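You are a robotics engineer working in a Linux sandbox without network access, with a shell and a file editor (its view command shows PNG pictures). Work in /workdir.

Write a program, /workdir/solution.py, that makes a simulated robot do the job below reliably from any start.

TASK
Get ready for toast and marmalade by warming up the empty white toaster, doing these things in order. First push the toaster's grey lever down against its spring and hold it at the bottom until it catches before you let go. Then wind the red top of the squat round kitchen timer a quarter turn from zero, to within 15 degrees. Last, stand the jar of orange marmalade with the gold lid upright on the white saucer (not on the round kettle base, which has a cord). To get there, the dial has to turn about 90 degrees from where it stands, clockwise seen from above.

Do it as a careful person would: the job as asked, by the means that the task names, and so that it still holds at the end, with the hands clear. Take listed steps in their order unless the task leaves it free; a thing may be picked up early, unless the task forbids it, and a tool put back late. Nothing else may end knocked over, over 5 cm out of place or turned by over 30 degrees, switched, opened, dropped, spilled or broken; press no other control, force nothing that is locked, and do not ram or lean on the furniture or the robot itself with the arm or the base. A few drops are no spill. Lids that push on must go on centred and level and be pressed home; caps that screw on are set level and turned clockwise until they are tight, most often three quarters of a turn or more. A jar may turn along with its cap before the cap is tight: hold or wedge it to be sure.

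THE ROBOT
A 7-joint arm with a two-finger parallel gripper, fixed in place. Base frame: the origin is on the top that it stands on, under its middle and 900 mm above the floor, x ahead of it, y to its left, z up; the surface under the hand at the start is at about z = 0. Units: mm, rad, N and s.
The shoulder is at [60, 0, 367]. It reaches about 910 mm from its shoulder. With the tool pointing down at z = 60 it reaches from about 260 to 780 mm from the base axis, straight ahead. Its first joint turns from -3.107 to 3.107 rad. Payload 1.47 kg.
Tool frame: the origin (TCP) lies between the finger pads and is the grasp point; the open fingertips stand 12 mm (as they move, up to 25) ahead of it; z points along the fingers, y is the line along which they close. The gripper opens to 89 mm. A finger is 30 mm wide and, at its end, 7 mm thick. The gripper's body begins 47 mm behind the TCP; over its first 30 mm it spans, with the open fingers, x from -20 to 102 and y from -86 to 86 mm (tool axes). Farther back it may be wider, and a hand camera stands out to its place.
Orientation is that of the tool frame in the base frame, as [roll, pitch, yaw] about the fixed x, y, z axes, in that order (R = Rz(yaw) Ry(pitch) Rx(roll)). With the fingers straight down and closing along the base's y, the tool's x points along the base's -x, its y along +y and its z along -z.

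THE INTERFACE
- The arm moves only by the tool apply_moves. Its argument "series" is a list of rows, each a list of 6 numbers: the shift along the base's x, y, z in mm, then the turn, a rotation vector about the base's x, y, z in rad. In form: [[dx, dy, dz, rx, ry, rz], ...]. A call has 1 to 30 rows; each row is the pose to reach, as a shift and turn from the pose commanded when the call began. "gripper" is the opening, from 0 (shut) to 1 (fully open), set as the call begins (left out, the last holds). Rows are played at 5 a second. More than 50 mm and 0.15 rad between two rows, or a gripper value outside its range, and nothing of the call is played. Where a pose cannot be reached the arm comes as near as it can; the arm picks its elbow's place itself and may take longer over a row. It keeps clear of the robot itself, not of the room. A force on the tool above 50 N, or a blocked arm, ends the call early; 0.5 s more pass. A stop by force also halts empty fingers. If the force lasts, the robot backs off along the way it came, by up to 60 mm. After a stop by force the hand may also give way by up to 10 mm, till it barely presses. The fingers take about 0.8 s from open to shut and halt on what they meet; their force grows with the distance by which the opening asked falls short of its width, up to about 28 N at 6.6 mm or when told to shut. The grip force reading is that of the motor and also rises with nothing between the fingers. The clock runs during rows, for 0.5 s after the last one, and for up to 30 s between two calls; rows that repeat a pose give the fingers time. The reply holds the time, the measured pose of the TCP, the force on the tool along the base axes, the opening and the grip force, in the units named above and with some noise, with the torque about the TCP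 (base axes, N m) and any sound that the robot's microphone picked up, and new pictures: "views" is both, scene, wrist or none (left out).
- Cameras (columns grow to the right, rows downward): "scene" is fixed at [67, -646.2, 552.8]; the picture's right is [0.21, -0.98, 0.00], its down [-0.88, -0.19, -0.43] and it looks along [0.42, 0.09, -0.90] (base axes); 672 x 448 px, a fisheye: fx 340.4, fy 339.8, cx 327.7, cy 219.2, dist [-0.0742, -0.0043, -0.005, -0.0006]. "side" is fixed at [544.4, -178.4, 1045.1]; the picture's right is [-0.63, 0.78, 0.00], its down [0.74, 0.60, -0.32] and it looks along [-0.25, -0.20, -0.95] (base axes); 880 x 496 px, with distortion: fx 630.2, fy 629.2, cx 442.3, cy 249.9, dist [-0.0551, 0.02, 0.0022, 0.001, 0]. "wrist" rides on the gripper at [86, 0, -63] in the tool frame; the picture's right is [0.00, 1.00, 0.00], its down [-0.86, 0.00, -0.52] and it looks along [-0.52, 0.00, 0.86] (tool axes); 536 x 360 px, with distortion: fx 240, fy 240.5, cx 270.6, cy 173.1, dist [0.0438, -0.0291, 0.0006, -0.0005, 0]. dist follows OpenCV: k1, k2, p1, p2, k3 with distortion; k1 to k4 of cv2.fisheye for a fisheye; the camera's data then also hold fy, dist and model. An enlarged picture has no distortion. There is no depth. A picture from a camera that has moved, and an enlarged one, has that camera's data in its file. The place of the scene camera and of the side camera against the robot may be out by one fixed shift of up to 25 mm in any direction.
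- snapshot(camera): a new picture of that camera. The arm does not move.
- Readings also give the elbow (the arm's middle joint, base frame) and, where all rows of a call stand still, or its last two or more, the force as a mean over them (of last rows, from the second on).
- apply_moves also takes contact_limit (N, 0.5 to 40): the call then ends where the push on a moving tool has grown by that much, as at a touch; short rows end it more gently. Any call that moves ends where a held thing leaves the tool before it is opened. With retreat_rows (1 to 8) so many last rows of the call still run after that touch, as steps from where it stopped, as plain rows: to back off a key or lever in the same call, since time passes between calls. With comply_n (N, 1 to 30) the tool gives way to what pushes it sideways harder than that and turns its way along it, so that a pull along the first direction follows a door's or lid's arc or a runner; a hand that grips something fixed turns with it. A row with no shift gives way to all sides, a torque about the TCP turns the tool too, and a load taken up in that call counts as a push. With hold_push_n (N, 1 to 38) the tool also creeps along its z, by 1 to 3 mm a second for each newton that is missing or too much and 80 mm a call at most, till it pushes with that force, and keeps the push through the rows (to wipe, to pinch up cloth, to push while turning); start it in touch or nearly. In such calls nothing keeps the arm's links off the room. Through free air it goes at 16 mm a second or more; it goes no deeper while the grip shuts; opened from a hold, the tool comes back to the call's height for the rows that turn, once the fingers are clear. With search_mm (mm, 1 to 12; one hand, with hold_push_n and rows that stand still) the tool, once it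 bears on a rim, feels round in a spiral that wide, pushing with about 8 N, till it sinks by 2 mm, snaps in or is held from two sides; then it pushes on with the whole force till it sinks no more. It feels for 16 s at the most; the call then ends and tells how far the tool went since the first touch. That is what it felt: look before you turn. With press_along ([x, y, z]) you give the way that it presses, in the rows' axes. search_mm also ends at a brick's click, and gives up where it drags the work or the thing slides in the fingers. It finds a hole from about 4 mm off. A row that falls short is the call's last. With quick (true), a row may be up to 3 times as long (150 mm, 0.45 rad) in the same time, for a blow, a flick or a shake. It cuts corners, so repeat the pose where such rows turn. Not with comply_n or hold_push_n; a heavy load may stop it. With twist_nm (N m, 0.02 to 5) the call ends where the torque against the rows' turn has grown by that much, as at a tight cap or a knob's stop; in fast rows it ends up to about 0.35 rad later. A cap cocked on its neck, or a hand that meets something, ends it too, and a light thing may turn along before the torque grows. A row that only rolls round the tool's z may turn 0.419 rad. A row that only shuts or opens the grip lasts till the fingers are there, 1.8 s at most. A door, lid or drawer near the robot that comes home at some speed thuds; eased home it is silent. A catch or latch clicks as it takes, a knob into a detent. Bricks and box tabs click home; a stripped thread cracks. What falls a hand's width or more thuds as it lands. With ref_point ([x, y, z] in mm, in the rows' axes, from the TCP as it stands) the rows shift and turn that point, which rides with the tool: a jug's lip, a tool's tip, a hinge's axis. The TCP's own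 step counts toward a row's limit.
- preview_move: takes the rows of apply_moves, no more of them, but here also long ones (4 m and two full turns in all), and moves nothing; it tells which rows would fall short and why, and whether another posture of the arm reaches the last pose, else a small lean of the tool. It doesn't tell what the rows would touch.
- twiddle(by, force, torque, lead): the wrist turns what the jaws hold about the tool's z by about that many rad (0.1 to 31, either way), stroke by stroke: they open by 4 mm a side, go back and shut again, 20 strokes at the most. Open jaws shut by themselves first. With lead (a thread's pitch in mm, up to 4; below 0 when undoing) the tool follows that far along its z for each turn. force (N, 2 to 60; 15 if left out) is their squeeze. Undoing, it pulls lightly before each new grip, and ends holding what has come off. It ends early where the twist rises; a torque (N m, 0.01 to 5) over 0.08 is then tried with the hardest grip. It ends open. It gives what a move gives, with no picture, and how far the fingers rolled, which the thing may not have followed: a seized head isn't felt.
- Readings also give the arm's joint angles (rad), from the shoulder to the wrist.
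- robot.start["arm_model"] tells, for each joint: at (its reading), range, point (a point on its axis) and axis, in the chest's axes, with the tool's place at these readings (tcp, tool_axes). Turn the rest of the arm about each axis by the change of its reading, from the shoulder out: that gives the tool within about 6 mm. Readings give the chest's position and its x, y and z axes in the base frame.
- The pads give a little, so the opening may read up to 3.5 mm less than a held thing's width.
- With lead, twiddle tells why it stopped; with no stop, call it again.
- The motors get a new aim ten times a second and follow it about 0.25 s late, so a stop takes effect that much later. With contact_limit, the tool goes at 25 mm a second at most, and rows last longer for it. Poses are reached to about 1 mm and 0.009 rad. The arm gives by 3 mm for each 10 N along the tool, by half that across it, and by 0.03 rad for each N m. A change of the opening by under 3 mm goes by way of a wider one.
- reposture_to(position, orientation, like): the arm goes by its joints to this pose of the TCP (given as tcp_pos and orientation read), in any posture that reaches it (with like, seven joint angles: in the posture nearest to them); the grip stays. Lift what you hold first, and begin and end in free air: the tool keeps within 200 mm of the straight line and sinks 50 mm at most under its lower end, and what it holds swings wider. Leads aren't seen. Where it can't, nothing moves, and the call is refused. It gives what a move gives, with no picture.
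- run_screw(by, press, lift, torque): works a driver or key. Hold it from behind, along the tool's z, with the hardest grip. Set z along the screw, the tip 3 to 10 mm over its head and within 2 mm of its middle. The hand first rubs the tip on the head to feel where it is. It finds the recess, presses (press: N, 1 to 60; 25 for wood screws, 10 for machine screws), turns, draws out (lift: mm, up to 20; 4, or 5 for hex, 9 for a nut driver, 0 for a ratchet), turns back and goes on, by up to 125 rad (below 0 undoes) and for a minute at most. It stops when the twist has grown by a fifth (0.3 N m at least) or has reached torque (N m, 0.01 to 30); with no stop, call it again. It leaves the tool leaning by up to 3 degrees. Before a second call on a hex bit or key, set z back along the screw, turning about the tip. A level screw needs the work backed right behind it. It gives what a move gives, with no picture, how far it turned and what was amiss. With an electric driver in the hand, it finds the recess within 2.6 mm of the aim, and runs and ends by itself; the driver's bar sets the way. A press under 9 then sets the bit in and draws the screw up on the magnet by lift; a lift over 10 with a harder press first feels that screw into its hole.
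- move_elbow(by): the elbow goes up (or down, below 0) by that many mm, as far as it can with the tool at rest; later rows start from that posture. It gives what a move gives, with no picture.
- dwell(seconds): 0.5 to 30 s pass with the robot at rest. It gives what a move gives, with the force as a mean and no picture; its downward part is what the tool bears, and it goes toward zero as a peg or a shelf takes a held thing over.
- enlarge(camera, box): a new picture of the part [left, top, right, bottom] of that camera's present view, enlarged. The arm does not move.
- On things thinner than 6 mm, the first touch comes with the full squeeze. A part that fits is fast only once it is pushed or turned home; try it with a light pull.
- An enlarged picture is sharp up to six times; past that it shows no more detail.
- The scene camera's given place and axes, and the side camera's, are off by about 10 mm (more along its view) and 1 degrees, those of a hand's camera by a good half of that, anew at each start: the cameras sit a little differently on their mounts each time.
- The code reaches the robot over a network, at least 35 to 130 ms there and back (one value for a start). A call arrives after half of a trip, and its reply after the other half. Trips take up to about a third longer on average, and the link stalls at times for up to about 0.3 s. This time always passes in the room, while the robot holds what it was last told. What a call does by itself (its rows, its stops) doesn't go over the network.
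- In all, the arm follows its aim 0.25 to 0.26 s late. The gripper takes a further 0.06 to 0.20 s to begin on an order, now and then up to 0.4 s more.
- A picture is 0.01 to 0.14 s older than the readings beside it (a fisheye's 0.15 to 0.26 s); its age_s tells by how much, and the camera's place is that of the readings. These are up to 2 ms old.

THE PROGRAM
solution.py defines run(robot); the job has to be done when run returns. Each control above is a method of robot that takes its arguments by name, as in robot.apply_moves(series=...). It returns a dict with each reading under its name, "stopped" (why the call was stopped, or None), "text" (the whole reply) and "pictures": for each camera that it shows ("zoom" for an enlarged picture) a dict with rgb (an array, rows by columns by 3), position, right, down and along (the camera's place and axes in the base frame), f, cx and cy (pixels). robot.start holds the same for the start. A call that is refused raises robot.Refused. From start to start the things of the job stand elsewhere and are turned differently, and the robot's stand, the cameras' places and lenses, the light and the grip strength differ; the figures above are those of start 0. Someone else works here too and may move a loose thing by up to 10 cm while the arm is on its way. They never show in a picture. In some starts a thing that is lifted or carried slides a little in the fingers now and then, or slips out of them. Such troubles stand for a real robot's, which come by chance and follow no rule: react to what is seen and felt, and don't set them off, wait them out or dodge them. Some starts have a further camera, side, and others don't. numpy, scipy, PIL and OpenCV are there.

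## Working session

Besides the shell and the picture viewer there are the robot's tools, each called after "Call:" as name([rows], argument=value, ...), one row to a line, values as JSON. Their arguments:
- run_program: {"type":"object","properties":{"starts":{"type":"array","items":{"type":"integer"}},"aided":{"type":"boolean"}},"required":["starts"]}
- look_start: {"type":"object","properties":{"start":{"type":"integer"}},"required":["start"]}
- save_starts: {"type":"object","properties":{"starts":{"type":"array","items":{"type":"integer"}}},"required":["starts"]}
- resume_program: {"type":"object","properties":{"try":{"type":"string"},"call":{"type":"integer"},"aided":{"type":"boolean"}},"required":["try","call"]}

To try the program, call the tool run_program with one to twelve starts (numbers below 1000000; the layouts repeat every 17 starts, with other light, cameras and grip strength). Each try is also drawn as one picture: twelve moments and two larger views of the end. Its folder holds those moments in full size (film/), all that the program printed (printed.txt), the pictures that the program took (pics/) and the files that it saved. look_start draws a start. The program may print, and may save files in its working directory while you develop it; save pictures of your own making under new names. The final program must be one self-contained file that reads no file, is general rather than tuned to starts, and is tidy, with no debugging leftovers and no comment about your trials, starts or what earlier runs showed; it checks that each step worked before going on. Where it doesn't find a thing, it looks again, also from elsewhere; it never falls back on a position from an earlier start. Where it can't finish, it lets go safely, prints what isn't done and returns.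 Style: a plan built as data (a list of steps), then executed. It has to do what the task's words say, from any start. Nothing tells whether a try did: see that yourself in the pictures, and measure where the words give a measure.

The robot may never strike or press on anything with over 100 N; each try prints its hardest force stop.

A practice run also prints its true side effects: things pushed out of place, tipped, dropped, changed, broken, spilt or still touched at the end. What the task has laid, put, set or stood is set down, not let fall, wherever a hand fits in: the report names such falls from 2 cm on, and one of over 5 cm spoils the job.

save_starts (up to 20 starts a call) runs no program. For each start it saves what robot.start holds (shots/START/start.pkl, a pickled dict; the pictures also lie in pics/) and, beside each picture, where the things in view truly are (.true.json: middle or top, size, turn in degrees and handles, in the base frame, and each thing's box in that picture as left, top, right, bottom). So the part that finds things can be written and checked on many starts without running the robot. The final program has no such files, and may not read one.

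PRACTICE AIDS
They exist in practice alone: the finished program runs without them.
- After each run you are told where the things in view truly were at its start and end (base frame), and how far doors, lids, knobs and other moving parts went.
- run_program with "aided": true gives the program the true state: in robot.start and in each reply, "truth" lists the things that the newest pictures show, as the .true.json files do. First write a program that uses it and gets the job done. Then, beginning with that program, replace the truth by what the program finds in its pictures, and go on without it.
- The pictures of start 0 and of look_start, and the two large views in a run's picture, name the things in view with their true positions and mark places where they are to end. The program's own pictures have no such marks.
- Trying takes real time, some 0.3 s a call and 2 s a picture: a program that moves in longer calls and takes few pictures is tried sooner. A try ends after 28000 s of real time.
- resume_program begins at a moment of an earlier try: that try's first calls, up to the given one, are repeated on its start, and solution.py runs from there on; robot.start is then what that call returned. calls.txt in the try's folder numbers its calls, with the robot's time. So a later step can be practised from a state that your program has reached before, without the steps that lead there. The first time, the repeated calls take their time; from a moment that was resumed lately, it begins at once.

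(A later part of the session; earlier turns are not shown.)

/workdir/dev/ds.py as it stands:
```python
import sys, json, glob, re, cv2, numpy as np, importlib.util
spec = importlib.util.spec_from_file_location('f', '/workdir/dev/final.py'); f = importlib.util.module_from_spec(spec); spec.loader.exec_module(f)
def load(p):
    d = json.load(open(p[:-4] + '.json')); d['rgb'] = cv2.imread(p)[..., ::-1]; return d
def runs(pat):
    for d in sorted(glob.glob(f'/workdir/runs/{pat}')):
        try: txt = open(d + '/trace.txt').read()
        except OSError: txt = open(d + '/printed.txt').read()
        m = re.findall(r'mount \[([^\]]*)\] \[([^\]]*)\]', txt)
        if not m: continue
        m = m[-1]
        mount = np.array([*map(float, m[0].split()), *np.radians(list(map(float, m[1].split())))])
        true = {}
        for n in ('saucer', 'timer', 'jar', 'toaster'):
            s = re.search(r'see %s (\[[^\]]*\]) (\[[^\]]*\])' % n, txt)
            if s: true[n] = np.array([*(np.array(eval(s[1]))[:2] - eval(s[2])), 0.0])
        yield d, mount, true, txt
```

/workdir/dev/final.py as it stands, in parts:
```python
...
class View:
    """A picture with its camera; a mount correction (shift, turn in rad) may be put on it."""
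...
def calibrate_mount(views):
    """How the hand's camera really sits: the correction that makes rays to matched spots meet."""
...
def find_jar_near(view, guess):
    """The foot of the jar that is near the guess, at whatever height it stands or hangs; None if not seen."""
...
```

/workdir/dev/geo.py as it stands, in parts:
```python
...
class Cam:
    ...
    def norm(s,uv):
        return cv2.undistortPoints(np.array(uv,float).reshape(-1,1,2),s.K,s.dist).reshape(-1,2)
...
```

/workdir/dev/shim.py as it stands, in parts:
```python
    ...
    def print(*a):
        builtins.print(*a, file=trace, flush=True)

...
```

View /workdir/dev/m.png

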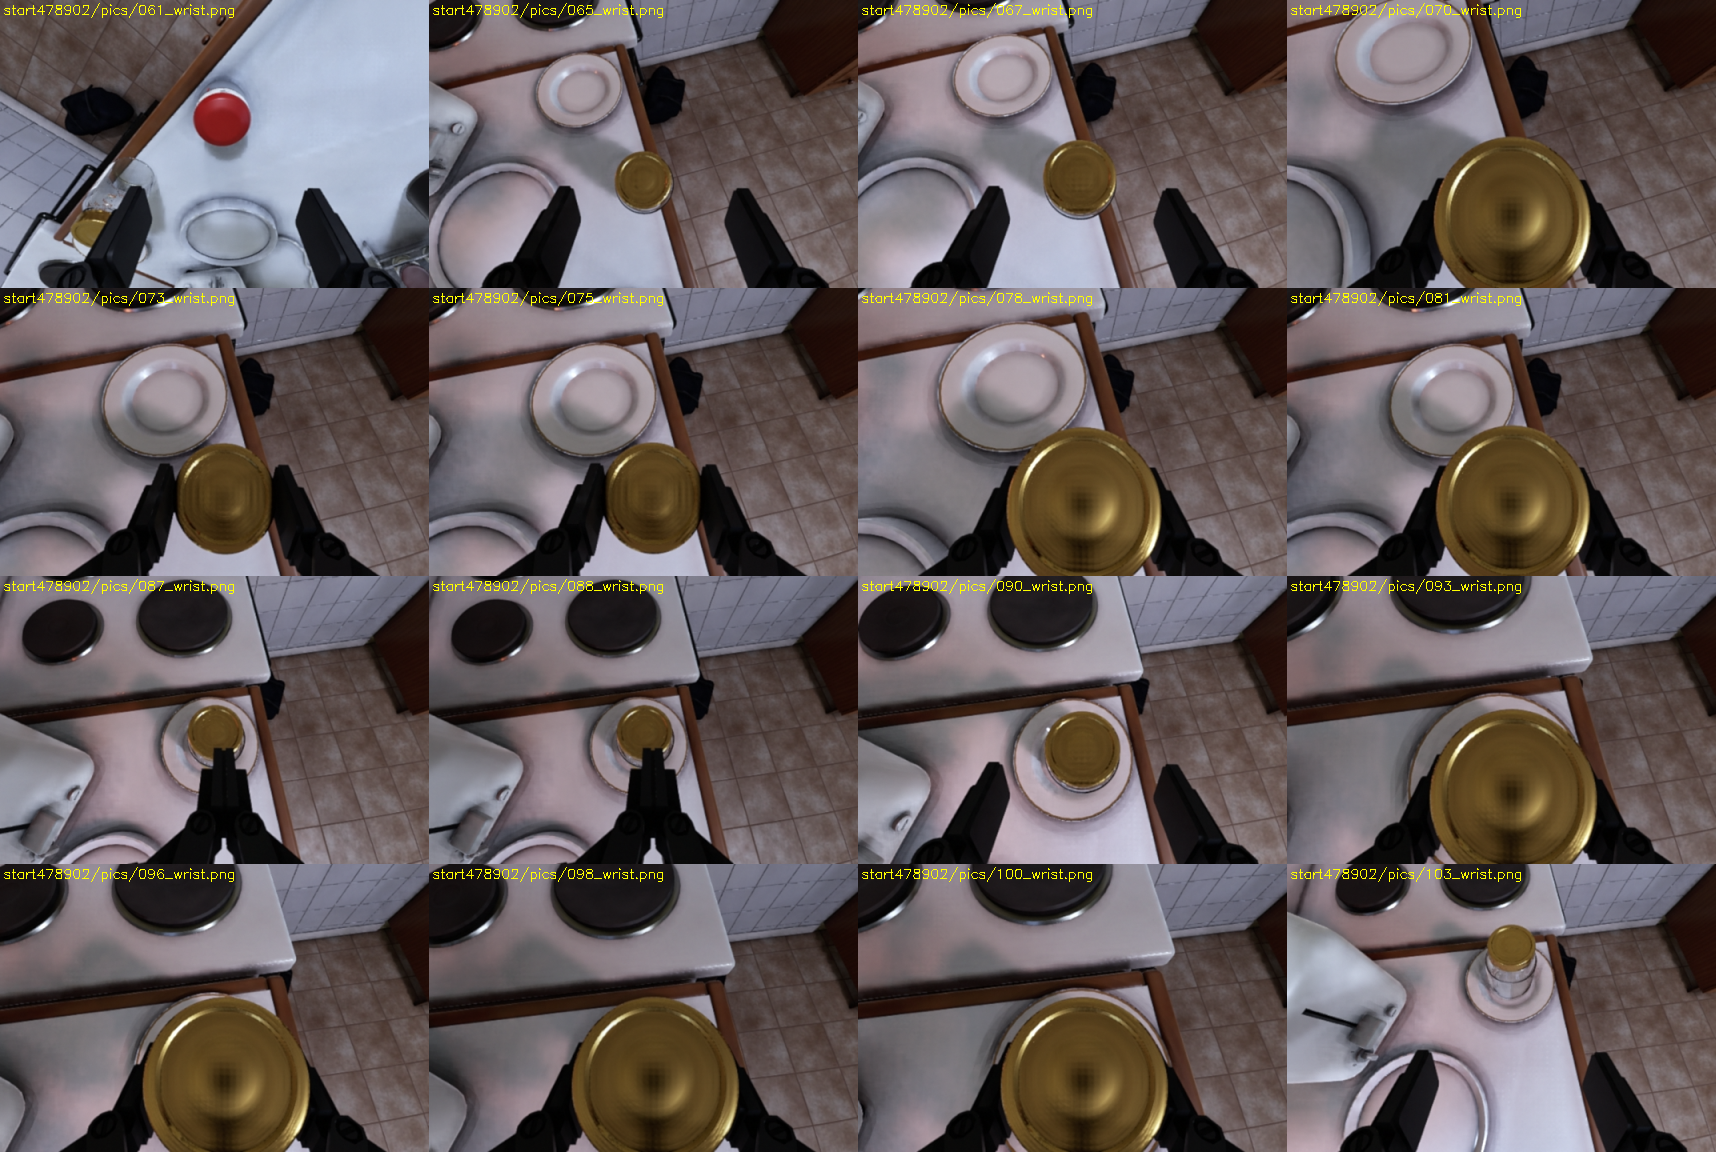

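View /workdir/runs/023_start478902/film.png

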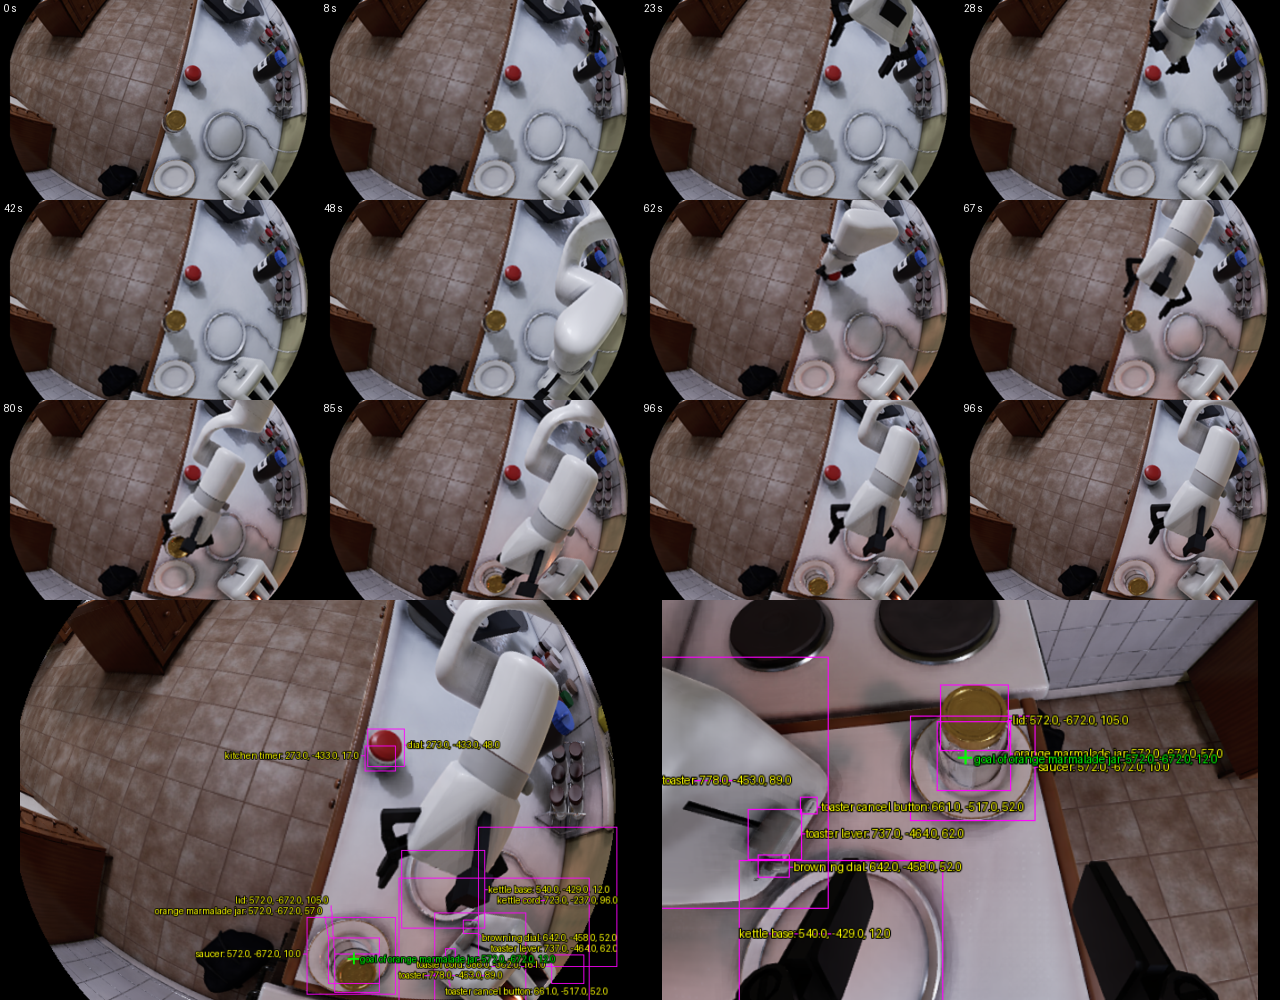

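```bash
cd /workdir/dev; cat > t40.py <<'E'
from ds import *
for d in sorted(glob.glob('../runs/02[23]_start*')):
    ps = sorted(glob.glob(d + '/pics/*wrist.png'))
    mount = f.calibrate_mount([f.View(load(p)) for p in ps[1:14]])
    hangs = []
    for p in ps[-(13 if '478902' in d else 7):-1]:
        v = f.View(load(p), mount)
        A = v.given_axes @ np.array([[0, 1, 0], [-0.856, 0, -0.517], [-0.517, 0, 0.856]])
        tcp = v.given_origin - A @ f.CAMERA
        if tcp[2] > 130: continue
        foot = f.find_jar_near(v, tcp + A @ f.JAR_HANG)
        if foot is not None: hangs.append(A.T @ (foot - tcp))
    print(d[8:], [round(float(np.linalg.norm(h - hangs[0])), 1) for h in hangs])
E
python3 t40.py; cmp final.py ../solution.py && echo "solution.py = clean build"; ls /workdir
```

```text
022_start700025 [0.0, 1.6, 1.6, 1.2, 0.9]
022_start700026 [0.0, 0.6, 0.6, 1.3, 1.5]
022_start700027 [0.0, 0.3, 1.3, 1.5, 1.1]
022_start700028 [0.0, 0.2, 1.1, 1.1, 0.4]
022_start700029 [0.0, 1.0, 0.6, 1.8, 0.3]
022_start700030 [0.0, 0.5, 0.5, 0.7, 0.5]
022_start700031 [0.0, 1.0, 0.3, 0.8, 0.7]
022_start700032 [0.0, 0.6, 0.9, 0.6, 0.4]
022_start700033 [0.0, 4.1, 6.8, 7.1, 7.0]
022_start700034 [0.0, 0.2, 0.8, 0.7, 0.3]
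022_start700035 [0.0, 1.0, 0.6, 0.6, 0.6]
022_start700036 [0.0, 1.4, 0.9, 1.5, 1.7]
023_start133779 [0.0, 0.1, 0.3, 0.4, 0.5]
023_start256088 [0.0, 1.1, 0.4, 1.2, 1.0]
023_start367541 [0.0, 0.8, 0.7, 0.9, 0.8]
023_start478902 [0.0, 39.1, 38.4, 1.3, 1.2, 5.3, 5.5, 5.4, 4.7]
023_start700037 [0.0, 0.4, 0.7, 0.6, 0.7]
023_start700038 [0.0, 0.5, 0.2, 0.5, 0.4]
023_start700039 [0.0, 0.6, 0.5, 1.1, 0.7]
023_start700040 [0.0, 1.0, 1.7, 2.0, 1.9]
023_start700041 [0.0, 0.1, 1.0, 1.0, 0.5]
023_start811003 [0.0, 1.3, 1.2, 1.5, 0.9]
023_start822417 [0.0, 0.8, 0.3, 0.4, 0.6]
023_start945210 [0.0, 0.7, 0.3, 0.6, 0.5]
solution.py = clean build
dev
pics
runs
shots
solution.py
start0
```

View /workdir/runs/023_start945210/film.png

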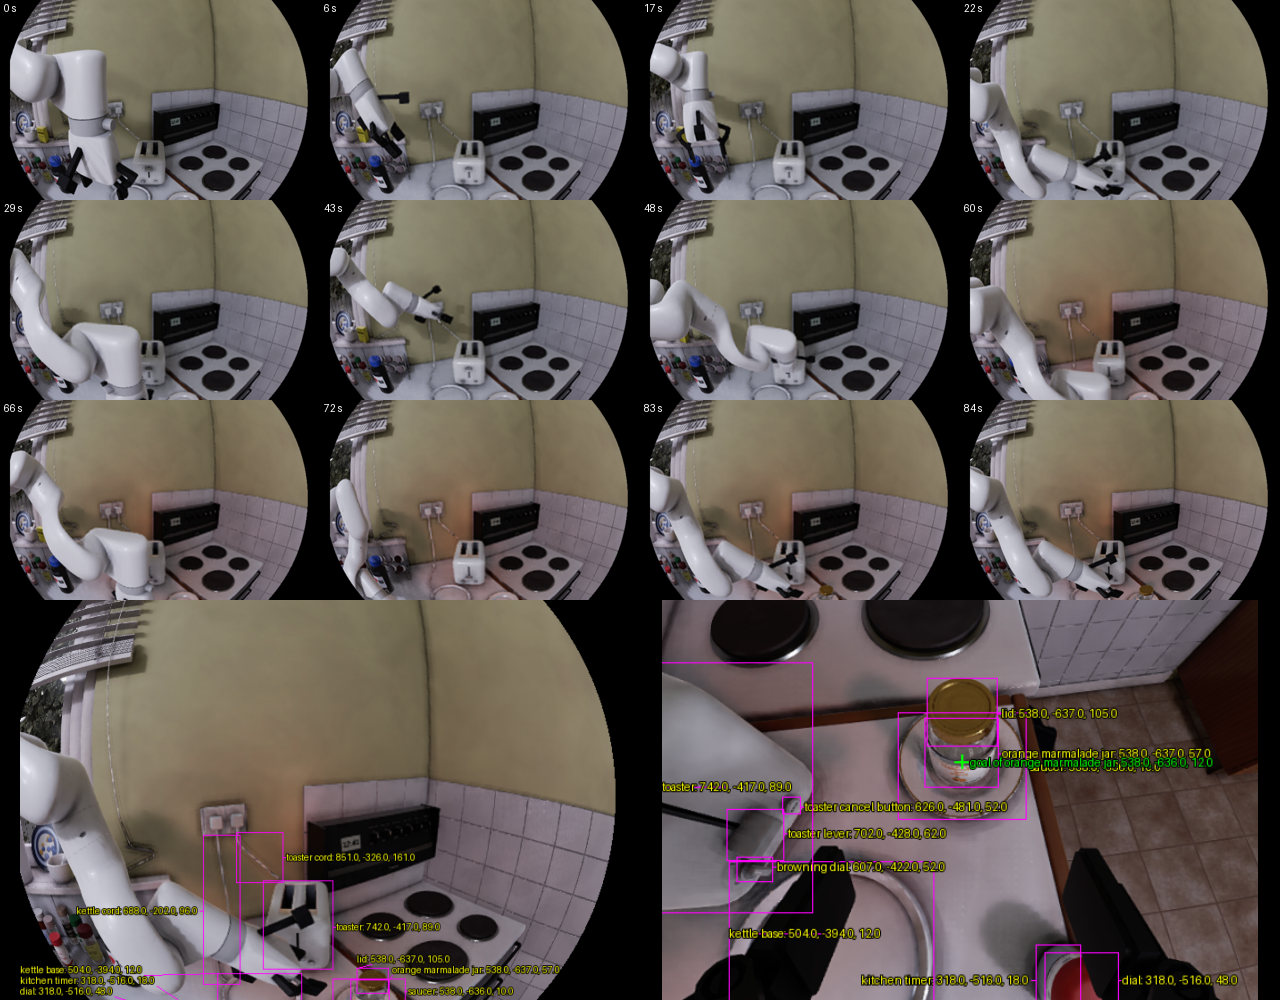

